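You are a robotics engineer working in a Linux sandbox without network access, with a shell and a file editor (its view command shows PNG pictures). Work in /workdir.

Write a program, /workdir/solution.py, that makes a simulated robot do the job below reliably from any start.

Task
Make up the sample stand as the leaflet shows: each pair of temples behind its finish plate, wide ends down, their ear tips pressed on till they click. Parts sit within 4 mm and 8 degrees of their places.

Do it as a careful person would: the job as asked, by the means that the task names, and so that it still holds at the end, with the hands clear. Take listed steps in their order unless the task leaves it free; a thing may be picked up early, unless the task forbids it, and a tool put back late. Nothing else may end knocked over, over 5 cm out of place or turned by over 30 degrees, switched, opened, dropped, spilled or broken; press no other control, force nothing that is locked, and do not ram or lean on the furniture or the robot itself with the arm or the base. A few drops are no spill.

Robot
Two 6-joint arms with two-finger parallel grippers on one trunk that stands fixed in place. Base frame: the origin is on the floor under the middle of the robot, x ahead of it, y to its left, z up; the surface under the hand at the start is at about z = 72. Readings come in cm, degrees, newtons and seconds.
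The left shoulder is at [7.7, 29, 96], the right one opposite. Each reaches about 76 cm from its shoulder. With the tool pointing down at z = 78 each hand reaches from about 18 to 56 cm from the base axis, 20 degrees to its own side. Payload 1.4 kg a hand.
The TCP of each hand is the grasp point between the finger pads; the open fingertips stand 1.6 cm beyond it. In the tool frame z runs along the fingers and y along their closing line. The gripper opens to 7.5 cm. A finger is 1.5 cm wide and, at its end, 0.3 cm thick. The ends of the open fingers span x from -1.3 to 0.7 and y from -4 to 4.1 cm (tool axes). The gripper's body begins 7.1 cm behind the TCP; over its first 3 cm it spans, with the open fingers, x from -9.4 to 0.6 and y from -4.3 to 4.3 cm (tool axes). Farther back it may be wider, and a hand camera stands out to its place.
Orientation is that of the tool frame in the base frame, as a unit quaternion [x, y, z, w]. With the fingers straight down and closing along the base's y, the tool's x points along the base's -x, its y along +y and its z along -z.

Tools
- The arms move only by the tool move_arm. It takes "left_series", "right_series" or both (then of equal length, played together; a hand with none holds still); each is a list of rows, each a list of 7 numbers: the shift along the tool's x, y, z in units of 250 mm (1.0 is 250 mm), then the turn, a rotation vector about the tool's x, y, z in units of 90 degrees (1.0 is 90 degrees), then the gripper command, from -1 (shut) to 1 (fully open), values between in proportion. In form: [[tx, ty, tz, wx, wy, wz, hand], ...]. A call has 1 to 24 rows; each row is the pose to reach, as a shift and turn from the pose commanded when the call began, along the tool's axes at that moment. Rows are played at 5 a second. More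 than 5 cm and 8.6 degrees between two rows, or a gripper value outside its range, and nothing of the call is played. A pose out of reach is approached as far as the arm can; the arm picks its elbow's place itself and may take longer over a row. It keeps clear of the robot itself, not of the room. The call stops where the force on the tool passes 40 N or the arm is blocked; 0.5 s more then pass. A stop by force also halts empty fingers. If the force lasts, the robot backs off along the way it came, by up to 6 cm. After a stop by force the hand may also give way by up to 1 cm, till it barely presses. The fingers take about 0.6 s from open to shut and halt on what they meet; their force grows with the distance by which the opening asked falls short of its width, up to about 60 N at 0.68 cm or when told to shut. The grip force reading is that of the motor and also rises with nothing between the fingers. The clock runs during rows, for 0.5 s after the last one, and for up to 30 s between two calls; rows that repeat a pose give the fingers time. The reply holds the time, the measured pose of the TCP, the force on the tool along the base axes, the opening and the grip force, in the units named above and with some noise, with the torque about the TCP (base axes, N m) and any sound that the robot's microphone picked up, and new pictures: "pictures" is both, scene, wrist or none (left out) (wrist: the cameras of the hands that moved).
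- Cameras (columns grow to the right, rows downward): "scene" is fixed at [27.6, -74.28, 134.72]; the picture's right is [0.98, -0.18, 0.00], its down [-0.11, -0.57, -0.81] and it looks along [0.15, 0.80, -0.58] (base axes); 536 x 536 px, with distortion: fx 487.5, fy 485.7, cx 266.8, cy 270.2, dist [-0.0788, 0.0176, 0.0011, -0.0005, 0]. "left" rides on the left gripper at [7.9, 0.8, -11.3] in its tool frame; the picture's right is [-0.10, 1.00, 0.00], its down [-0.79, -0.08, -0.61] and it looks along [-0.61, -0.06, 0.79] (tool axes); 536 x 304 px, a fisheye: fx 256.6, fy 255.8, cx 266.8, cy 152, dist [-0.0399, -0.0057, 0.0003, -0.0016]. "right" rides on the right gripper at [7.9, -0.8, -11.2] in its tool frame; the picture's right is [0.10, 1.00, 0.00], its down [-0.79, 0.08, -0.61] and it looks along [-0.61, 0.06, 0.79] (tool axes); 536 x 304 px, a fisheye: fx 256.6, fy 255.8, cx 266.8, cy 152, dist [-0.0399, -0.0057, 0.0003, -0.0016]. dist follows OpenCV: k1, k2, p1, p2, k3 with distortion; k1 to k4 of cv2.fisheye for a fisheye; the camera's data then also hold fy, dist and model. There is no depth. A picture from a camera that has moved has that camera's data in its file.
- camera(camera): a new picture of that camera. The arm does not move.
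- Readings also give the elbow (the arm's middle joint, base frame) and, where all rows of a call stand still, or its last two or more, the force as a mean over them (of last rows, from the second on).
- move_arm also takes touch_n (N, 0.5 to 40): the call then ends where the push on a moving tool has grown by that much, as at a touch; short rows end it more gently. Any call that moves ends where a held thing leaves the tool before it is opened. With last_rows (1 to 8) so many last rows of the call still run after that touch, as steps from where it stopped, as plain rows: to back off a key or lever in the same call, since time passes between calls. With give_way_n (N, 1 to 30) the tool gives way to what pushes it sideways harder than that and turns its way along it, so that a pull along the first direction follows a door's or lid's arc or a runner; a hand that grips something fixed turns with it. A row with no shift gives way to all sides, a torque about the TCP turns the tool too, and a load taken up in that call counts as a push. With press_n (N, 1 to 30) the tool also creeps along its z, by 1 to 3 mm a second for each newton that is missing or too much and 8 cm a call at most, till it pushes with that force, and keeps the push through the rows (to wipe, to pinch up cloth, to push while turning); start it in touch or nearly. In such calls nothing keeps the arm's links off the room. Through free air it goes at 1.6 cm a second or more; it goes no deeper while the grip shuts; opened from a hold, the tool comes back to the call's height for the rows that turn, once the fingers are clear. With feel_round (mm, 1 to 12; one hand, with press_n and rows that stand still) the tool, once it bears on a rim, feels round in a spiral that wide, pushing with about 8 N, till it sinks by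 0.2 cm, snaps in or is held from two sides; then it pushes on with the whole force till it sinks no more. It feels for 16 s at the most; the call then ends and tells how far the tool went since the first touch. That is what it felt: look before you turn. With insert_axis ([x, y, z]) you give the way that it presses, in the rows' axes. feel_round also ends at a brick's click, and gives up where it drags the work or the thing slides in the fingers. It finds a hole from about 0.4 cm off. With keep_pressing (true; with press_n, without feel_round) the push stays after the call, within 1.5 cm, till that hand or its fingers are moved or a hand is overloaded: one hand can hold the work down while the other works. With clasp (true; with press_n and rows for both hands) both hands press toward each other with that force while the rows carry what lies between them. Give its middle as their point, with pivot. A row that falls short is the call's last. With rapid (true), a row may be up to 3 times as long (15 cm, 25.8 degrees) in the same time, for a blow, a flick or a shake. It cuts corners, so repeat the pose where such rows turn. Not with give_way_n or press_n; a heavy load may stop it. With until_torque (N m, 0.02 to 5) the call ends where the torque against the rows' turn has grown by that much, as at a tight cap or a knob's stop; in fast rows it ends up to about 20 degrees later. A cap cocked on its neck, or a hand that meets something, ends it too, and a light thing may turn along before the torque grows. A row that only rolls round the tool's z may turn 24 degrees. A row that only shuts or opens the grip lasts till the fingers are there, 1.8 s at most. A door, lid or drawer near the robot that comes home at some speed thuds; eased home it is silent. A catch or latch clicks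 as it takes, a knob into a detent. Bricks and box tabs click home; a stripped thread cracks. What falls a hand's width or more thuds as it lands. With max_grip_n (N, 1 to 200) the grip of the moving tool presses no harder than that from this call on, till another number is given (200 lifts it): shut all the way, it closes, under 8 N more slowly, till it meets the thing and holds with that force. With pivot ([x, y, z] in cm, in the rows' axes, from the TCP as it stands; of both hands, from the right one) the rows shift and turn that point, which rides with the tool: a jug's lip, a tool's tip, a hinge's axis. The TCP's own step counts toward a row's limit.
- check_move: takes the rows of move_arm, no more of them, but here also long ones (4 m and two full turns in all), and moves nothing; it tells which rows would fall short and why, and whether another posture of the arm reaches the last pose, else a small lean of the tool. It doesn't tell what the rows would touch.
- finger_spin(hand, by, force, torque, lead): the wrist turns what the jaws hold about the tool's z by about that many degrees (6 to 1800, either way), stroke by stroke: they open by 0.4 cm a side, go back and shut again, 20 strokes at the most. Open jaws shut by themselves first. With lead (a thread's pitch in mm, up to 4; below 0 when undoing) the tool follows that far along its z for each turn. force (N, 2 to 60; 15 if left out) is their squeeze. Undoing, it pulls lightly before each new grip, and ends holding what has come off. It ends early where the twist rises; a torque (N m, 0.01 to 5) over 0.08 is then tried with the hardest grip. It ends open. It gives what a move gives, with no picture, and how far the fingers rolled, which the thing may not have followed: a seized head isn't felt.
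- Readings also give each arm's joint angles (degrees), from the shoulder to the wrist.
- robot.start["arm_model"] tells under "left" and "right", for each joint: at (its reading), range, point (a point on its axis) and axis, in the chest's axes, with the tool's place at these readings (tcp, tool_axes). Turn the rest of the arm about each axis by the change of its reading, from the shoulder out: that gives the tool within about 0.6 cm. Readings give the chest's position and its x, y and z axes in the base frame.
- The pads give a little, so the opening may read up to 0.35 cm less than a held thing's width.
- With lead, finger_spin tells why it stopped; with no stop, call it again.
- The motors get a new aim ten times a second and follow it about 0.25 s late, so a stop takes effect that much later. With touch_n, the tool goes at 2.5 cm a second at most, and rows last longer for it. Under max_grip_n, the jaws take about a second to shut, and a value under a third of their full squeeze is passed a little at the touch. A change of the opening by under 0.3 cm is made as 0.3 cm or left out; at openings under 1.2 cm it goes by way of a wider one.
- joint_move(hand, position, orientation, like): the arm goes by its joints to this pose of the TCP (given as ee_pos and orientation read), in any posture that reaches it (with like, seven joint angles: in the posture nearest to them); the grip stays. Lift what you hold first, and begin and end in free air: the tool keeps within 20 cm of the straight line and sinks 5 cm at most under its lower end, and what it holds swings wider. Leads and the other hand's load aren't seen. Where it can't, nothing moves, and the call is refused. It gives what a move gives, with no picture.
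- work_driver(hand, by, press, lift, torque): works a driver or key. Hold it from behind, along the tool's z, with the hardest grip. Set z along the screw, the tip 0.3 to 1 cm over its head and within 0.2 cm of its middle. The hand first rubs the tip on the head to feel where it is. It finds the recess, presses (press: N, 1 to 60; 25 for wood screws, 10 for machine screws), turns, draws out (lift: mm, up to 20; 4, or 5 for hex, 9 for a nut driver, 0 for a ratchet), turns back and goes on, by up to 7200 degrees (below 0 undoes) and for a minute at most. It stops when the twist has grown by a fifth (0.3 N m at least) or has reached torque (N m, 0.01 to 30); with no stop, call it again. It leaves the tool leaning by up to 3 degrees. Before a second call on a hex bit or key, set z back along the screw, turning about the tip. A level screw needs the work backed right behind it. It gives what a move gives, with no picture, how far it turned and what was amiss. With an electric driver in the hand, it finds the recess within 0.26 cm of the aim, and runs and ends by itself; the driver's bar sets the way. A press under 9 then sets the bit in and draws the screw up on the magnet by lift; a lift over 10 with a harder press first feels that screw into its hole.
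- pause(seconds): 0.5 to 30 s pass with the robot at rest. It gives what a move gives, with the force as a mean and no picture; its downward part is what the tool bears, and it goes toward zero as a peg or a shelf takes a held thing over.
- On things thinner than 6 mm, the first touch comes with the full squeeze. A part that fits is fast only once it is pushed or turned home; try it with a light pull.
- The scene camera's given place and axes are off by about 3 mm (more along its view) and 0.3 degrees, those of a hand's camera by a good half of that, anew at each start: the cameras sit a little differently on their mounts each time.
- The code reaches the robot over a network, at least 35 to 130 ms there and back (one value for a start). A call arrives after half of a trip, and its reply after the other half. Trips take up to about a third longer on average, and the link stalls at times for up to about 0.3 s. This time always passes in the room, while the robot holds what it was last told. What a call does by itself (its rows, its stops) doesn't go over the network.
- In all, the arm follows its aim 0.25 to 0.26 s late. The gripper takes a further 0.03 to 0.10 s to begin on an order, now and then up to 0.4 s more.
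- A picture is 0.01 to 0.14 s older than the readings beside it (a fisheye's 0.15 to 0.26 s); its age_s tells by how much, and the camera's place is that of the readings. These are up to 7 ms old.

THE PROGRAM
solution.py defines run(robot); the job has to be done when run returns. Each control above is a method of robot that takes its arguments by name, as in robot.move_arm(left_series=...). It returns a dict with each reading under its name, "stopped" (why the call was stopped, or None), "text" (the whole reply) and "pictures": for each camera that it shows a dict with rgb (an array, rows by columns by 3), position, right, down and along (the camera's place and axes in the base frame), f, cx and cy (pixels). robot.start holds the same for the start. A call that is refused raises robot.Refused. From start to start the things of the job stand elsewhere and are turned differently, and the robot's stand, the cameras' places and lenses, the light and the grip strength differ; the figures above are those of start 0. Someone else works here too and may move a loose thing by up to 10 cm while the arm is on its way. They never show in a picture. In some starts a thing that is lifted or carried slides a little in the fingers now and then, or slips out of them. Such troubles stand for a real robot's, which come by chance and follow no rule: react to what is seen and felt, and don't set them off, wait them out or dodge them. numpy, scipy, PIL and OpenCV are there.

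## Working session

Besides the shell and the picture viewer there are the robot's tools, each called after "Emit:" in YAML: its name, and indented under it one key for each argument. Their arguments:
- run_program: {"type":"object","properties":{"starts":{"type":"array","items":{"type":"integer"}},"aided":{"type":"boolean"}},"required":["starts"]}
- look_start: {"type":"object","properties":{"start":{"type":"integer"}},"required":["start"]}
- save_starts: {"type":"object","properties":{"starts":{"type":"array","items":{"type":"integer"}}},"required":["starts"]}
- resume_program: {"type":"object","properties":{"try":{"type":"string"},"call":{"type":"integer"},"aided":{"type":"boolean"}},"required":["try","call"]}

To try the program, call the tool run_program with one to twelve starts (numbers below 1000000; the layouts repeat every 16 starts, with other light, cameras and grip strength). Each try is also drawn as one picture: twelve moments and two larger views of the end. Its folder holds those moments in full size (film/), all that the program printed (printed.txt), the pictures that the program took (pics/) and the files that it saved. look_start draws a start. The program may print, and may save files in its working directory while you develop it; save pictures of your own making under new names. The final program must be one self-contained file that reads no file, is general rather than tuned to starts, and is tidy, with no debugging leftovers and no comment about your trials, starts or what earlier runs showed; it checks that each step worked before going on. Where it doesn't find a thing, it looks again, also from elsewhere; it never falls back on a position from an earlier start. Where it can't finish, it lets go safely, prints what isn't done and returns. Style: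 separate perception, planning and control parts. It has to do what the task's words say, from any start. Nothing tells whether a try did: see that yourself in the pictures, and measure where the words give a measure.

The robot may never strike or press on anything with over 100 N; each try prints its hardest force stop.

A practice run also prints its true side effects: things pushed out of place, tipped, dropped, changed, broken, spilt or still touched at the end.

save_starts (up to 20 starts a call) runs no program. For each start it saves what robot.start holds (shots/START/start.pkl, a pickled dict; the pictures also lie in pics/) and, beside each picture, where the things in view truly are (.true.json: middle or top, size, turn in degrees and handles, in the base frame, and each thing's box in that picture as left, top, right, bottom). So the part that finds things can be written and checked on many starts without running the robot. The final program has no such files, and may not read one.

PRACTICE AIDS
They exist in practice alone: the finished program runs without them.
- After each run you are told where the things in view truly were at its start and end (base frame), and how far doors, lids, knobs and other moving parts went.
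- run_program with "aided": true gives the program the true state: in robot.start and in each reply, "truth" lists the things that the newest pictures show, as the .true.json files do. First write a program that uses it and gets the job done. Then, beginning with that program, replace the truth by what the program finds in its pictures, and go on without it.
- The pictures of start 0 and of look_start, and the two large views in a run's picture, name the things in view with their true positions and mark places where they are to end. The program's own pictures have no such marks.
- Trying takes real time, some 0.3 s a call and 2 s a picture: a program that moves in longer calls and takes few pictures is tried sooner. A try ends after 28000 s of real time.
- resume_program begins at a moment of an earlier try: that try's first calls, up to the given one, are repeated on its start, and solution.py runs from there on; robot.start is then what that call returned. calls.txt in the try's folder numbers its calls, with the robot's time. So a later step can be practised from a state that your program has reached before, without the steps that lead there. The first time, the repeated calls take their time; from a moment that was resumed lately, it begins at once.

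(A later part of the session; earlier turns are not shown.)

```bash
cd /workdir; cat src/40_control.py src/50_hand.py
```

```text
# ======================================================================================
# Control
# ======================================================================================

# Friction makes a moving joint trail its aim, and weight makes it sag. A joint stays put under a
# short pulse of its aim up to a threshold (first row: downward in angle), and follows a share of the rest.
LAG = np.array([0.32, 1.42, 0.83, 0.88, 0.66, 0.58])
SAG = np.array([0, 0.18, 0.18, 0, 0, 0])
PULSE_THRESHOLD = np.array([[0.55, 2.6, 1.5, 1.8, 0.5, 0.85], [0.55, 2.1, 1.25, 1.25, 0.5, 0.85]])
PULSE_SHARE = np.array([0.27, 0.55, 0.8, 0.7, 0.25, 0.35])
SMALLEST_STEP = np.array([0.1, 0.3, 0.15, 0.15, 0.05, 0.08])
LARGEST_PULSE = np.array([0.4, 0.9, 0.8, 0.8, 0.45, 0.5])
STEP_SCATTER = np.array([0.13, 0.22, 0.14, 0.14, 0.05, 0.09])
STIFFNESS = np.radians([80, 80, 80, 10, 10, 10])  # N m for each degree


class Arm:
    """Moves one arm in joint angles, making up for its friction."""

    def __init__(self, robot, world, side):
        self.robot, self.world, self.side = robot, world, side
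        self.tool = world.tools[side]
        self.threshold = PULSE_THRESHOLD.copy()
        self.opening = 7.5
        self.sounds = []
        self.take_in(robot.start)
        self.aim = self.tool.joints

    @property
    def joints(self):
        return self.tool.joints

    def take_in(self, reply):
        side = self.side
        self.sounds.append(str(reply.get("heard", "")))
        read = pose(reply[side + "_ee_pos"], Rotation.from_quat(reply[side + "_orientation"]).as_matrix())
        joints = np.delete(reply[side + "_joint angles"], 2)
        tool = forward(side, joints)
        gap = np.r_[read[:3, 3] - tool[:3, 3], turn_of(read @ inverse(tool))]
        weights = np.array([60] * 3 + [12] * 3)
        model = np.vstack([weights[:, None] * jacobian(side, joints, tool[:3, 3]), 20 * np.eye(6)])
        self.world.read_joints(side, joints + np.linalg.lstsq(model, np.r_[weights * gap, np.zeros(6)], rcond=None)[0])
        self.tool.opening = max(reply[side + "_grip_width"], 0)

    def anchor(self):
        """Commands the pose that the arm has, so that its aim is known."""
        self.aim = np.clip(self.joints, JOINT_RANGE[:, 0] + 1, JOINT_RANGE[:, 1] - 1)
        place = forward(self.side, self.aim)
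        self.take_in(self.robot.joint_move(hand=self.side, position=place[:3, 3].tolist(),
                                           orientation=Rotation.from_matrix(place[:3, :3]).as_quat().tolist()))

    def play(self, aims):
        """Sends rows of joint aims, putting in more where they lie too far apart."""
        rows, last, swing = [], self.aim, self.joints[0]
        for aim in np.clip(aims, JOINT_RANGE[:, 0] - (0, 0, 5, 0, 0, 0), JOINT_RANGE[:, 1]):
            move = inverse(forward(self.side, last)) @ forward(self.side, aim)
            count = int(max(np.linalg.norm(move[:3, 3]) / 4.7, np.linalg.norm(turn_of(move)) / 8.2)) + 1
            rows += list(np.linspace(last, aim, count + 1)[1:])
            last = aim
        batches = np.array_split(rows, int(np.ceil(len(rows) / 24)))
        for batch in batches:
            back = inverse(forward(self.side, self.aim))
            moves = [back @ forward(self.side, aim) for aim in batch]
            series = [np.r_[move[:3, 3] / 25, turn_of(move) / 90, self.opening / 3.75 - 1].tolist() for move in moves]
            reply = self.robot.move_arm(**{self.side + "_series": series})
            self.take_in(reply)
            self.aim = batch[-1]
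            if reply["stopped"] or "out of reach" in reply["text"]:
                self.aim = self.joints
                raise Trouble(reply["stopped"] or f"the {self.side} arm fell short")
        if np.abs(np.array(rows)[:, 0] - swing).max() < LAG[0] / 2:
            self.tool.correct(np.r_[swing - self.joints[0], np.zeros(5)])  # the first motor only moved within its backlash

    def follow(self, legs, speed=3.8):
        """Moves along legs of joint way points, speed cm a row at most, and comes to rest at the end of each."""
        path = [self.joints]
        for leg in legs:
            path += list(paced(self.side, np.array([path[-1], *leg]), speed))
        aims, resting, lead = [], path[0].copy(), np.zeros(6)
        for joints in path[1:]:
            moved = np.abs(joints - resting) > 0.25 * LAG
            lead = np.where(moved, np.sign(joints - resting) * LAG, lead)
            resting = np.where(moved, joints, resting)
            aims.append(joints + lead - SAG)
        self.play(aims + [aims[-1]] * 2 + [path[-1] - SAG])

    def step(self, change):
        """A small move: held aims for the joints that go far, pulses for the others."""
        start, way = self.joints, np.sign(change)
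        far = np.abs(change) > LARGEST_PULSE
        index = (way > 0).astype(int), np.arange(6)
        held = change + way * LAG
        pulse = way * self.threshold[index] + change / PULSE_SHARE
        rows = [0 * change, np.where(far, held, pulse)] + [np.where(far, held, change)] * (3 if far.any() else 0) + [change]
        self.play(start - SAG + rows)
        missed = way * (change - (self.joints - start))
        self.threshold[index] += np.where(far, 0, np.clip(0.4 * missed / PULSE_SHARE, -0.2, 0.2))
        self.threshold = np.clip(self.threshold, 0.7 * PULSE_THRESHOLD, 1.35 * PULSE_THRESHOLD)

    def home_in(self, goal, scale, tries=6):
        """Steps until scale @ (goal - joints) is under 1 in size. Gives that size."""
        for attempt in range(tries + 1):
            gap = scale @ (goal - self.joints)
            if np.linalg.norm(gap) < 1 or attempt == tries:
                break
            change = best_step(scale, gap)
            if not change.any():
                break
            self.step(change)
        return np.linalg.norm(gap)

    def rest(self, rows=2):
        self.play([self.joints - SAG] * rows)

    def set_opening(self, opening):
        self.opening = opening
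        self.rest(6 if opening == 0 else 3)

    def press(self, point, force):
        """Pushes straight down through a point (in the arm's own frame) with a force, then eases off."""
        start = self.joints
        wind_up = -np.degrees(jacobian(self.side, start + self.tool.offsets, point)[2]) * force / 100 / STIFFNESS
        friction = np.clip(wind_up, -LAG, LAG)
        self.play([start - SAG + friction + share * wind_up for share in (0.3, 0.6, 1, 1, 1, 1)])
        self.rest()


def paced(side, points, speed):
    """Rows of joint angles through way points. They start and stop gently, so that the arm does not swing."""
    places = [forward(side, q) for q in points]
    moves = [inverse(a) @ b for a, b in zip(places, places[1:])]
    lengths = [max(np.linalg.norm(move[:3, 3]), np.linalg.norm(turn_of(move)) / 1.9, np.abs(change).max() / 2.5) + 1e-6
               for move, change in zip(moves, np.diff(points, axis=0))]
    along = np.r_[0, np.cumsum(lengths)]
    pace = np.convolve(np.ones(int(np.ceil(along[-1] / speed))), (0.7, 1, 1, 0.7))
    stations = np.cumsum(pace) / pace.sum() * along[-1]
    return np.column_stack([np.interp(stations, along, angles) for angles in points.T])


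def best_step(scale, gap):
    """The joint step that is expected to leave the least of a scaled gap; few joints scatter less."""
    best, least = np.zeros(6), gap @ gap
    for chosen in itertools.product((False, True), repeat=6):
        chosen = np.array(chosen)
        columns = scale[:, chosen]
        change = np.zeros(6)
        change[chosen] = np.linalg.solve(columns.T @ columns + 0.05 * np.eye(chosen.sum()), columns.T @ gap)
        change = np.sign(change) * np.maximum(np.abs(change), SMALLEST_STEP)
        scatter = chosen * (0.6 * STEP_SCATTER + 0.1 * np.minimum(np.abs(change), 1))
        cost = ((gap - scale @ change) ** 2).sum() + ((scale * scatter) ** 2).sum()
        if cost < least:
            best, least = change, cost
    return best


# ======================================================================================
# Control: what a hand can do
# ======================================================================================

HOVER = 0.45
PRESSES = (12, 15, 18, 21)
SLIDE = np.array([0.2, 0.03, 0.2, 0.5, 3, 1])


class Hand:
    """An arm with its gripper and camera, steered by what the cameras see."""

    def __init__(self, robot, world, side):
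        self.robot, self.world, self.side = robot, world, side
        self.arm, self.tool = Arm(robot, world, side), world.tools[side]
        self.other = self.load = self.grasp = None

    def picture(self):
        """A picture taken with the arm at rest."""
        eye = (forward(self.side, self.arm.joints) @ CAMERA_MOUNT[self.side])[:3, 3]
        for _ in range(4):
            data = self.robot.camera(camera=self.side)["pictures"][self.side]
            drift, eye = np.linalg.norm(data["position"] - eye), np.array(data["position"])
            if drift < 0.075:
                break
            self.robot.pause(seconds=0.5)
        return self.world.receive(self.side, data)

    def look(self, *subjects):
        """Improves the belief with a new picture. Gives the support for the first subject, if that is in view."""
        try:
            return self.world.track(self.picture(), subjects).get(subjects[0])
        except Gone:
            self.world.belief.doubt(self.tool, [0.5] * 6)
            return self.world.track(self.picture(), subjects, (30, 10, 3)).get(subjects[0])

    def expect(self, part, *others):
        support = self.look(part, *others)
        if support and support.count >= 15 and support.mean < 0.1:
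            raise Trouble(f"the {part} is not to be seen where it should be")

    def joints_to(self, place):
        joints = self.world.joints_to(self.side, place)
        if joint_room(joints) < 0.5:
            raise Trouble(f"the {self.side} hand does not reach that far")
        return joints

    def way_to(self, joints):
        room, opening = Room(self.world, self.side), self.tool.opening
        alone = Room(self.world, self.side, alone=True).clearance(joints, opening, self.load)
        if room.clearance(joints, opening, self.load) < min(alone, 2.4) - 0.01:
            return None
        return route(room, self.arm.joints, joints, opening, self.load)

    def travel(self, joints):
        """Goes to joint angles through free air; the other hand makes room if it has to."""
        way = self.way_to(joints)
        if not way and not self.other.load:
            self.other.arm.follow(self.other.way_to(PARK[self.other.side]) or [[self.other.arm.joints]])
            way = self.way_to(joints)
        if not way:
            raise Trouble(f"the {self.side} hand has no free way")
        self.arm.follow(way)

    def line(self, place, speed=1.2):
        way = line_to(self.world, self.side, self.tool.world, place)
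        if not way:
            raise Trouble(f"the {self.side} hand does not reach that far")
        self.arm.follow([way], speed)

    def motions(self, joints, point):
        """How a degree at each joint shifts a point of the tool and turns the tool."""
        joints = joints + self.tool.offsets
        return jacobian(self.side, joints, apply(forward(self.side, joints), point))

    def settle(self, place, point, flat, up, tries=4):
        """Brings the tool to a pose, so that a point of it is within the given distances of its own."""
        joints = self.joints_to(place)
        self.arm.home_in(joints, self.motions(joints, point) / np.array([[flat, flat, up, 2, 2, 2.5]]).T, tries)

    def back_off(self, height):
        """Rises straight up, as far as that is free and within reach."""
        room, opening = Room(self.world, self.side), self.tool.opening
        room.floor = TABLE
        least = min(room.clearance(self.arm.joints, opening), 0.5) - 0.2
        for rise in np.arange(height, 0, -1):
            way = line_to(self.world, self.side, self.tool.world, raised(self.tool.world, rise))
            if way and joint_room(way[-1]) > 3 and all(room.clearance(joints, opening) > least for joints in way):
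                return self.arm.follow([way], 1.5)

    def pick(self, part, grasp):
        """Takes a part out of its seat."""
        def above(height):
            return raised(part.world @ grasp.tool, height)

        neighbours = [other for other in self.world.parts if other.parent is part.parent and other is not part]
        self.arm.set_opening(grasp.opening)
        self.travel(self.joints_to(above(grasp.depth + 1.2)))
        self.world.loosen(part.seat.fixture)
        self.expect(part, *neighbours)
        self.settle(above(grasp.depth + 0.9), PAD, 0.15, 0.5)
        self.expect(part, *neighbours)
        self.line(above(0))
        for _ in range(4):
            self.expect(part)
            miss = np.abs(apply(inverse(part.world), apply(self.tool.world, PAD)) - apply(grasp.tool, PAD))
            if (miss < (0.15, 0.15, 0.22)).all():
                break
            self.settle(above(0), PAD, 0.08, 0.15)
        self.arm.set_opening(0)
        if not self.grips(grasp):
            self.arm.set_opening(grasp.opening)
            raise Trouble(f"the fingers missed the {part}")
        seat, self.load, self.grasp = part.seat, part, grasp
        self.world.take_into(part, self.tool)
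        self.line(raised(self.tool.world, seat.depth + 2.1), 1)
        self.world.loosen(seat.fixture)
        self.find_load()

    def grips(self, grasp):
        return max(grasp.span - 0.4, 0.04) < self.tool.opening < grasp.span + 0.3

    def find_load(self):
        """Sees how the held part sits in the fingers; it may have slid."""
        belief = self.world.belief
        if not self.grips(self.grasp):
            raise Trouble(f"the {self.load} has left the fingers")
        belief.doubt_about(self.load, self.tool.world @ pose(PAD), SLIDE)
        self.expect(self.load)

    def watch_from(self, seat):
        """Goes where its camera sees a seat from another side than the other hand's. Tells whether it got there."""
        heights = np.linspace(-2.5, 3, 8) if seat.kind is TIP else np.linspace(0.2, 3, 6)
        points = apply(seat.world, np.outer(seat.depth + heights, Z))
        subjects = [self.other.load] + [seat.frame] * (seat.kind is TIP)
        joints = vantage(Room(self.world, self.side), points, subjects, self.world.cameras[self.other.side].world[:3, 3])
        if joints is None:
            return False
        if self.arm.opening < 7.5:
            self.arm.set_opening(7.5)
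        way = self.way_to(joints)
        if way:
            self.arm.follow(way)
        return bool(way)

    def let_go(self, seat):
        part = self.load
        self.arm.set_opening(self.grasp.opening)
        self.world.settle_into(part, seat)
        self.load = None
        self.world.loosen(seat.fixture)
        self.line(raised(self.tool.world, self.grasp.depth + 1.2))
        self.expect(part, *[frame for frame in part.lineage()[1:] if isinstance(frame, Part)])


class Fitting:
    """Puts a held part into a seat, watched by both hands' cameras."""

    def __init__(self, hand, seat, facing):
        self.hand, self.seat, self.facing = hand, seat, facing
        self.world, self.arm, self.part = hand.world, hand.arm, hand.load
        self.onto_temple = isinstance(seat.frame, Part)
        self.temples = [other for other in self.world.contents(seat.fixture) if self.onto_temple and other.kind is TEMPLE
                        and np.linalg.norm((other.world - seat.world)[:2, 3]) < 4.5]
        self.watched = False

    def above(self, height, offset=(0, 0)):
        """The tool's pose with the part's foot at a height over the mouth."""
        return self.seat.world @ pose((*offset, self.seat.depth + height)) @ self.facing @ inverse(self.part.local)

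    @property
    def foot(self):
        """Where the part's foot is, from the middle of the mouth."""
        return apply(inverse(self.seat.world), self.part.world[:3, 3]) - self.seat.depth * Z

    def look(self):
        belief = self.world.belief
        if self.onto_temple:
            belief.doubt(self.seat.frame, (0, 0, 0, 0.4, 0.4, 0))
        belief.doubt_about(self.part, self.hand.tool.world @ pose(PAD), SLIDE / 10)
        self.hand.expect(self.part, *self.temples)
        if self.watched:
            self.hand.other.look(self.part, *self.temples)

    def run(self):
        hand = self.hand
        hand.travel(hand.joints_to(self.above(2)))
        self.world.loosen(self.seat.fixture)
        self.watched = hand.other.watch_from(self.seat)
        hand.find_load()
        if self.watched:
            hand.other.look(self.part, *self.temples)
        for offset in ((0, 0), (0, 0), (0, 0.17), (0, -0.17)):
            hand.line(self.above(HOVER + 0.3))
            self.look()
            self.hover(offset)
            if self.dip():
                break
            hand.line(raised(hand.tool.world, 0.8 - self.foot[2]))
        else:
            raise Trouble(f"the {self.part} did not go in")
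        if self.onto_temple:
            self.press_on()
        else:
            self.push_home()
        hand.let_go(self.seat)

    def hover(self, offset):
        """Comes to rest over the mouth, so that lowering the shoulder alone leads into it."""
        for attempt in range(6):
            goal = self.hand.joints_to(self.above(-0.05, offset))
            motions = self.hand.motions(goal, self.part.local[:3, 3])
            goal[1] += HOVER / motions[2, 1]
            motions[:2] -= np.outer(motions[:2, 1] / motions[2, 1], motions[2])
            scale = motions / np.array([[0.05, 0.05, 0.3, 2.5, 2.5, 2.5]]).T
            self.gap = scale @ (goal - self.arm.joints)
            if np.linalg.norm(self.gap) < 1.5 + 0.15 * attempt:
                return
            self.arm.home_in(goal, scale)
            self.look()

    def dip(self):
        """Lowers the shoulder. Tells whether the foot went into the mouth."""
        rate = self.hand.motions(self.arm.joints, self.part.local[:3, 3])[2, 1]
        for beyond in (0.55, 1.0):
            self.arm.follow([[self.arm.joints - np.eye(6)[1] * (self.foot[2] + beyond) / rate]])
            self.look()
            if self.foot[2] < -0.3:
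                return np.linalg.norm(self.foot[:2]) < 0.3
        if not self.onto_temple:
            self.world.rest_on(self.part, self.seat)
        return False

    def push_home(self):
        for beyond in (0.1, 0.6, 1.0):
            self.hand.line(self.above(-self.seat.depth - beyond), 0.7)
            self.look()
            if self.foot[2] < 0.3 - self.seat.depth:
                return
        raise Trouble(f"the {self.part} does not go home")

    def press_on(self):
        """Brings the temple upright by the held ear tip, and presses that on till it clicks."""
        hand, temple, tip = self.hand, self.seat.frame, self.part
        self.arm.sounds.clear()
        hand.line(self.above(-1.3), 0.6)
        self.look()
        if np.linalg.norm(self.foot[:2]) > 0.27:
            raise Trouble(f"the {tip} missed its temple")
        home = temple.seat.world @ self.seat.local @ self.facing @ inverse(tip.local)
        hand.line(raised(home, 0.5), 0.5)
        hand.settle(raised(home, 0.4), tip.local[:3, 3], 0.1, 0.3, 3)
        hand.line(raised(home, -1.1), 0.5)
        if (hand.tool.world - home)[2, 3] < -0.5:
            raise Trouble(f"the {tip} went past its temple")
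        temple.local = temple.seat.local
        for force in PRESSES:
            if "snap" not in "".join(self.arm.sounds):
                self.arm.press(apply(inverse(hand.tool.parent.world), temple.world[:3, 3]), force)
        if "snap" not in "".join(self.arm.sounds):
            raise Trouble(f"the {tip} did not click")
```

```bash
cd /workdir; cat src/60_job.py dev/dbg.py; cat sim.py
```

```text
# ======================================================================================
# The job
# ======================================================================================

STEPS = [(TEMPLE, FINISHES[:2]), (TEMPLE, FINISHES[2:]), (TIP, FINISHES[:2]), (TIP, FINISHES[2:]), (PLATE, FINISHES)]
# Where to look over the table from: the hand, the TCP's position and the tool's pitch.
OVERVIEWS = [("left", (38, 14, 102), 8), ("right", (38, -14, 102), 8), ("right", (50, -20, 103), 20),
             ("left", (27, 22, 99), 0), ("right", (27, -22, 99), 0), ("left", (50, 20, 103), 20),
             ("left", (30, 4, 101), 0), ("right", (46, -8, 102), 14)]
ATTEMPTS = 8


class Job:
    def __init__(self, robot):
        self.robot, self.world = robot, World()
        self.hands = {side: Hand(robot, self.world, side) for side in SIDES}
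        for side, hand in self.hands.items():
            hand.other = self.hands[OTHER[side]]
        self.calibrated, self.oriented = set(), set()
        self.random = np.random.default_rng(0)

    def overview(self, side, position, pitch):
        """Looks over the table from one place for all that is missing."""
        world, hand = self.world, self.hands[side]
        if not hand.load and hand.arm.opening < 7.5:
            hand.arm.set_opening(7.5)
        hand.travel(joints_for(side, pose(position, about(1, -pitch) @ POINTING_DOWN)))
        picture = hand.picture()
        if side not in self.calibrated:
            world.calibrate_mount(picture)
            self.calibrated.add(side)
        found = [fixture for fixture in world.fixtures if fixture.found]
        if found and side not in self.oriented and not any(locate(world, picture, fixture) for fixture in found):
            return
        if found:
            world.track(picture, widths=(22, 8, 3))
        for fixture in world.fixtures:
            if not fixture.found:
                locate(world, picture, fixture)
        if any(fixture.found for fixture in world.fixtures):
            self.oriented.add(side)

    def survey(self):
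        """Finds the stand, the racks and the leaflet, from ever other places."""
        world = self.world
        for count, (side, position, pitch) in enumerate(3 * OVERVIEWS):
            wanted = world.fixtures if count < len(OVERVIEWS) else world.fixtures[:-1]
            if len(self.oriented) == 2 and all(fixture.found for fixture in wanted):
                return
            self.overview(side, position + self.random.uniform(-1, 1, 3) * (3, 4, 0) * (count >= len(OVERVIEWS)), pitch)
        raise Trouble("not found: " + ", ".join(str(fixture) for fixture in world.fixtures if not fixture.found))

    def inspect(self, fixture, side):
        """Looks at a fixture from close by; of a rack, tells the parts' colours."""
        world, hand = self.world, self.hands[side]
        if hand.load:
            return
        for swing in (0, 20, -20):
            joints = viewpoint(Room(world, side, alone=True), fixture.world[:3, 3] + 3 * Z, 23, swing)
            if joints is None:
                continue
            hand.travel(joints)
            picture = hand.picture()
            world.track(picture, widths=(22, 8, 3))
            if fixture is world.stand:
                return
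            name_colours(world, picture, fixture)
            fits = colour_agreement(world, picture, fixture)
            if len(fits) >= len(world.contents(fixture)) - 1 and min(fits, default=1) > 0.3:
                return
        if fixture is not world.stand:
            fixture.found = False
            raise Trouble(f"the parts in the {fixture} can't be made out")

    def get_bearings(self):
        world = self.world
        self.survey()
        for rack in world.racks.values():
            if not rack.known:
                self.inspect(rack, min(SIDES, key=lambda side: np.linalg.norm(shoulder(side) - rack.world[:3, 3])))
                rack.known = True
        if not world.stand.known:
            for side in SIDES:
                self.inspect(world.stand, side)
            world.stand.known = True

    def recover(self):
        """Gets both hands clear after a step that failed."""
        lost = not all(fixture.found for fixture in self.world.fixtures[:-1])
        for hand in self.hands.values():
            hand.back_off(12 if lost else 4)
            hand.arm.anchor()
            self.world.belief.doubt(hand.tool, [0.4] * 6)

    def persist(self, action):
        """Does something, and tries again from clear of the work where it fails."""
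        for attempt in range(ATTEMPTS):
            try:
                if attempt:
                    self.recover()
                self.get_bearings()
                return action(attempt)
            except (Trouble, self.robot.Refused) as trouble:
                print("Trying again:", trouble)
                for fixture in getattr(trouble, "fixtures", ()):
                    fixture.found = False
        raise Trouble("too many attempts failed")

    def fill(self, seat, attempt):
        """Brings the right part into a seat."""
        world = self.world
        for _ in range(4):
            hand = next((hand for hand in self.hands.values() if hand.load), None)
            if not hand and world.part_in(seat):
                return
            if not hand:
                picks = picks_for(world, seat)
                if not picks:
                    raise Trouble(f"no {seat.colour} {seat.kind.name} can be brought to its place")
                _, part, grasp = min(picks, key=lambda pick: pick[0] + 0.5 * attempt * self.random.random())
                hand = self.hands[grasp.side]
                hand.pick(part, grasp)
            way = destination(world, hand.load, hand.grasp, seat)
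            if not way:
                raise Trouble(f"the {hand.load} can't be put down as it is held")
            Fitting(hand, *way).run()
        raise Trouble(f"the {seat.colour} {seat.kind.name} does not get to its place")

    def seats_for(self, kind, finishes):
        """The seats of one step, those farthest from the rack first."""
        world = self.world
        if kind is TIP:
            seats = [Seat(TIP, world.part_in(seat), (0, 0, TEMPLE.length - TIP_DEPTH), TIP_DEPTH, TIP_FOR[seat.colour])
                     for seat in self.seats_for(TEMPLE, finishes)]
        else:
            seats = [seat for seat in world.seats if seat.kind is kind and seat.colour in finishes]
        return sorted(seats, key=lambda seat: -np.linalg.norm((seat.world - world.racks[kind].world)[:2, 3]))

    def make_up(self):
        for hand in self.hands.values():
            hand.arm.anchor()
        self.persist(lambda attempt: None)
        for kind, finishes in STEPS:
            for seat in self.seats_for(kind, finishes):
                self.persist(functools.partial(self.fill, seat))

    def withdraw(self):
        for hand in self.hands.values():
            hand.back_off(4)
            hand.travel(PARK[hand.side])


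def run(robot):
    job = Job(robot)
    try:
        job.make_up()
    except Trouble as trouble:
        print("Giving up:", trouble)
    job.withdraw()
import pickle,time,os,traceback
np.set_printoptions(precision=2,suppress=True,linewidth=200)
REPLAY=globals().get('REPLAY')
import builtins
DEV=None
def print(*a,**k):
    if a and str(a[0]).startswith(('Giving','Not done')): builtins.print(*a)
    builtins.print(*a,file=DEV,flush=True)
def read_log(path):
    out=[]
    with open(path,'rb') as f:
        while True:
            try: out.append(pickle.load(f))
            except EOFError: return out
class Rec:
    def __init__(s,robot):
        s.f=open(REPLAY[0],'rb') if REPLAY else None;s.out=open('log.pkl','wb')
        s._r=robot;s.start=pickle.load(s.f)['r'] if s.f else robot.start;s.Refused=robot.Refused;s.n=0;s.last=s.start;s.clock=0
        pickle.dump(dict(r=s.start,call='start',kw={}),s.out)
    def __getattr__(s,name):
        def f(**kw):
            s.n+=1
            if s.f and s.n<=REPLAY[1]:
                e=pickle.load(s.f)
                while e['call']=='event': e=pickle.load(s.f)
                assert e['call']==name,(s.n,name,e['call']);r=e['r']
                if name=='move_arm':
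                    k=list(kw)[0]
                    if k not in e['kw'] or np.shape(kw[k])!=np.shape(e['kw'][k]) or np.abs(np.array(kw[k])-e['kw'][k]).max()>.02: print('REPLAY DIFFERS',s.n)
                if s.n==REPLAY[1]: print('LIVE')
            else: r=getattr(s._r,name)(**kw)
            pickle.dump(dict(call=name,kw=kw,r=r),s.out);s.out.flush();s.last=r;s.clock=r.get('clock',s.clock)
            if r.get('heard'): print('   heard',r['heard'],'call',s.n)
            return r
        return f
def overlay(W,pic,frames,z=2):
    im=cv2.resize(pic.rgb,None,fx=z,fy=z,interpolation=cv2.INTER_CUBIC);cam=W.cameras[pic.name];scr=W.screens(pic.name)
    for f in frames:
        v=W.belief.visible_edges(pic,cam,f,scr)
        if not len(v['kind']): continue
        sh,w=edge_candidates(pic,v['pixels'],v['normals'],v['half'],v['kind'],f.colour,np.full(len(v['kind']),2.5));s=(w*np.exp(-.5*(sh/.8)**2)).max(1)
        for p,w,k in zip(v['pixels'],s,v['kind']): cv2.circle(im,tuple(((p+.5)*z*16-8).astype(int)),26 if k==END else 11,(0,255,0) if w>.2 else (255,0,255),-1,cv2.LINE_AA,4)
    return im[::-1,::-1] if pic.fisheye else im
def true_of(r,part,W):
    c=apply(part.world,[0,0,part.kind.length/2]);T=[t for t in r.get('truth',[]) if part.colour in t['name'] and part.kind.name in t['name']]
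    if not T: return ''
    S=[t for t in r['truth'] if t['name']=='sample stand']
    if S: c=c+np.array(S[0]['centre'])-W.stand.world[:3,3]-1.9*Z
    t=min(T,key=lambda t:np.linalg.norm(c-t['centre']))
    return 'T-e %s tilt %s(%.0f) z %s'%((10*(np.array(t['centre'])-c)@W.stand.world[:3,:3]).round(1),t['tilt'],np.degrees(np.arccos(min(1,part.world[2,2]))),t['foot_top_z'][0])
REC=None
def wrap(cls,name,before=None,after=None):
    old=getattr(cls,name) if cls else globals()[name]
    def new(*a,**k):
        if before: before(*a,**k)
        r=old(*a,**k)
        if after: after(r,*a,**k)
        return r
    setattr(cls,name,new) if cls else globals().__setitem__(name,new)
def say(*a): print('[%d %.0fs]'%(REC.n,REC.clock),*a)
_track=World.track;_fit=World.fit
def fit(W,pic,frames,*a,**k):
    W.last=(list(frames),_fit(W,pic,frames,*a,**k));return W.last[1]
def track(W,pic,subjects=(),widths=(22,5)):
    T0=W.tools[pic.name].world
    try: return _track(W,pic,subjects,widths)
    finally:
        fr,sup=W.last;s=subjects[0] if subjects else None
        print('  %d %s'%(REC.n,pic.name[0]),' '.join('%s %d,%d/%d'%(f.name[:3],100*sup[f].mean,100*sup[f].weakest,sup[f].count) for f in W.fixtures if f in sup),'| mv',(10*(W.tools[pic.name].world-T0)[:3,3]).round(1),
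              ' '.join('%d/%d'%(100*sup[f].mean,sup[f].count) if f in sup else '-' for f in subjects[:3]),true_of(REC.last,s,W) if s else '')
        cv2.imwrite('o%04d.jpg'%REC.n,overlay(W,pic,fr)[...,::-1],[cv2.IMWRITE_JPEG_QUALITY,88])
World.fit=fit;World.track=track
wrap(None,'locate',after=lambda r,W,pic,f:say('locate',pic.name,f,r,np.r_[f.world[:2,3],heading(f.world)] if r else ''))
wrap(None,'colour_agreement',after=lambda r,W,pic,f:None)
wrap(Job,'inspect',after=lambda r,J,f,side:say('inspected',f,np.r_[f.world[:2,3],heading(f.world)],' '.join(p.colour for p in J.world.contents(f))))
wrap(Hand,'pick',lambda h,p,g:say('PICK',p,g),lambda r,h,p,g:say('picked w %.2f'%h.tool.opening,'off',p.local[:3,3]-inverse(g.tool)[:3,3],turn_of(p.local@g.tool)))
wrap(Fitting,'run',lambda f:say('PLACE',f.part,f.seat.fixture,f.seat.local[:3,3],f.seat.colour),lambda r,f:say('placed',turn_of((f.seat.frame if f.onto_temple else f.part).local),'cpu %.0f'%time.process_time()))
wrap(Fitting,'hover',after=lambda r,f,o:print('   hover',o,'gap',f.gap,'foot',f.foot))
wrap(Fitting,'dip',after=lambda r,f:print('   dip',r,'foot',f.foot))
wrap(Fitting,'push_home',after=lambda r,f:print('   home foot',f.foot))
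wrap(Hand,'watch_from',after=lambda r,h,s:r or say('NO VANTAGE'))
wrap(Arm,'press',lambda a,p,F:say('press',F))
DEPTH=[0]
def event(cls,name):
    old=getattr(cls,name) if cls else globals()[name]
    def enc(x):
        if isinstance(x,Frame): return ('F',x.index.start//6)
        if isinstance(x,Seat): return ('S',x.kind.name,x.frame.index.start//6,x.local[:3,3],x.depth,x.colour)
        if isinstance(x,(Picture,dict)): return ('P',)
        if isinstance(x,World): return ('W',)
        if isinstance(x,Belief): return ('B',)
        if isinstance(x,(tuple,list)): return ('L',[enc(y) for y in x])
        return ('V',x)
    def new(*a,**k):
        if not DEPTH[0] and WORLD:
            W=WORLD[0];pickle.dump(dict(call='event',cls=cls and cls.__name__,name=name,a=[enc(x) for x in a],k=k,n=REC.n,known=[f.known for f in W.fixtures],
                arms={h:(t.joints,t.opening) for h,t in W.tools.items()}),REC.out)
        DEPTH[0]+=1
        try: return old(*a,**k)
        finally: DEPTH[0]-=1
    setattr(cls,name,new) if cls else globals().__setitem__(name,new)
WORLD=[]
wrap(Job,'__init__',after=lambda r,J,robot:WORLD.append(J.world))
for n in ('receive','track','calibrate_mount','loosen','take_into','settle_into','rest_on'): event(World,n)
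for n in ('doubt','doubt_about','reparent','forget'): event(Belief,n)
for n in ('locate','name_colours'): event(None,n)
#MODE
_run=run
def run(robot):
    global REC,DEV
    DEV=open('dev.txt','w');REC=Rec(robot)
    try: _run(REC)
    except Exception: traceback.print_exc(file=__import__('sys').stdout);raise
    finally: say('END cpu %.0f'%time.process_time())
"""kinematic dry run with perfect perception: python sim.py layout..."""
import os;os.environ['OMP_NUM_THREADS']='1';os.environ['OPENBLAS_NUM_THREADS']='1'
import glob,sys,pickle,time
for _f in sorted(glob.glob('/workdir/src/*.py'))+['/workdir/dev/layouts.py']: exec(compile(open(_f).read(),_f,'exec'))
np.set_printoptions(precision=2,suppress=True,linewidth=200)
TEM=[('gold',-1.6,2),('gold',1.6,-2),('nickel',-4.8,-2),('nickel',4.8,2),('copper',4.8,-2),('copper',-4.8,2),('black',1.6,2),('black',-1.6,-2)]
TIPS=[('brown',-1.6,-2),('brown',1.6,2),('blue',-4.8,2),('blue',4.8,-2),('green',-4.8,-2),('green',-1.6,2),('red',1.6,-2),('red',4.8,2)]
PLA=[('gold',-2.7,2),('nickel',-2.7,-2),('copper',2.7,2),('black',2.7,-2)]
def from_layout(W,lay):
    P=lambda k:pose((*lay[k][:2],72),about(2,lay[k][2]))
    for f,k,tab in((W.stand,'stand',0),(W.racks[TEMPLE],'temple',TEM),(W.racks[TIP],'tip',TIPS),(W.racks[PLATE],'plate',PLA)):
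        f.local=P(k);f.found=f.known=True
        for p in W.contents(f): p.colour=[n for n,x,y in tab if abs(x-p.local[0,3])+abs(y-p.local[1,3])<.1][0]
    W.leaflet.found=True;W.leaflet.local=pose((max(lay['stand'][0]+14.5,lay['plate'][0]+8),lay['stand'][1]-3,72),about(2,-84))
    if lay['stand'][2]>0: W.leaflet.local[0,3]=max(lay['stand'][0]+21,65)
class Fake:
    class Refused(Exception): pass
    def __init__(s):
        s.q={h:np.array([10,15,85,80,90,10.]) for h in SIDES};s.cmd={h:forward(h,s.q[h]) for h in s.q};s.w={h:7.5 for h in s.q};s.t=0;s.start=s.reply()
    def reply(s):
        r=dict(stopped=None,text='',pictures={},clock=s.t)
        for h,q in s.q.items():
            T=forward(h,q);r[h+'_ee_pos']=T[:3,3].tolist();r[h+'_orientation']=Rotation.from_matrix(T[:3,:3]).as_quat().tolist();r[h+'_joint angles']=np.insert(q,2,0).tolist()
            r[h+'_grip_width']=max(s.w[h],.3)
        return r
    def move_arm(s,**kw):
        for h in s.q:
            rows=kw.get(h+'_series')
            if not rows: continue
            assert len(rows)<=24;base=s.cmd[h]
            for r in rows:
                T=base@pose(np.array(r[:3])*25,turn(np.array(r[3:6])*90));d=inverse(s.cmd[h])@T
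                assert np.linalg.norm(d[:3,3])<=5 and np.linalg.norm(turn_of(d))<=8.6 and -1<=r[6]<=1
                s.cmd[h]=T;a=joints_for(h,T);s.w[h]=(r[6]+1)*3.75;s.t+=.2
                if a is None: print('short');continue
                s.q[h]=a+SAG
        s.t+=.5;return s.reply()
    def joint_move(s,hand,position,orientation,like=None):
        s.cmd[hand]=pose(position,Rotation.from_quat(orientation).as_matrix());return s.reply()
Hand.look=lambda s,*a:None;LAG=LAG*1e-3;LARGEST_PULSE*=0;Hand.grips=lambda s,g:True;Fitting.press_on=lambda s,*a:None;Job.get_bearings=lambda s:None
_pf=picks_for;OUT=[]
def picks_for(W,seat):
    r=_pf(W,seat)
    if r: OUT.append('%s%s%d/%d/%d:%.1f'%(r[0][1].colour[:2],r[0][2].side[0].upper(),r[0][2].yaw,r[0][2].pitch,r[0][2].depth,r[0][0]))
    return r
_w=Hand.watch_from
def w(h,seat):
    r=_w(h,seat)
    if not r: OUT[-1]+='!V'
    return r
Hand.watch_from=w
if __name__=='__main__':
  ATTEMPTS=2
  for i in map(int,sys.argv[1:]):
    R=Fake();J=Job(R);from_layout(J.world,LAYOUTS[i]);t=time.time();OUT.clear()
    try: J.make_up();J.withdraw()
    except Trouble as e: print('FAIL',e)
    print(i,'cpu %.0f sim %.0f'%(time.time()-t,R.t),' '.join(OUT),flush=True)
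```

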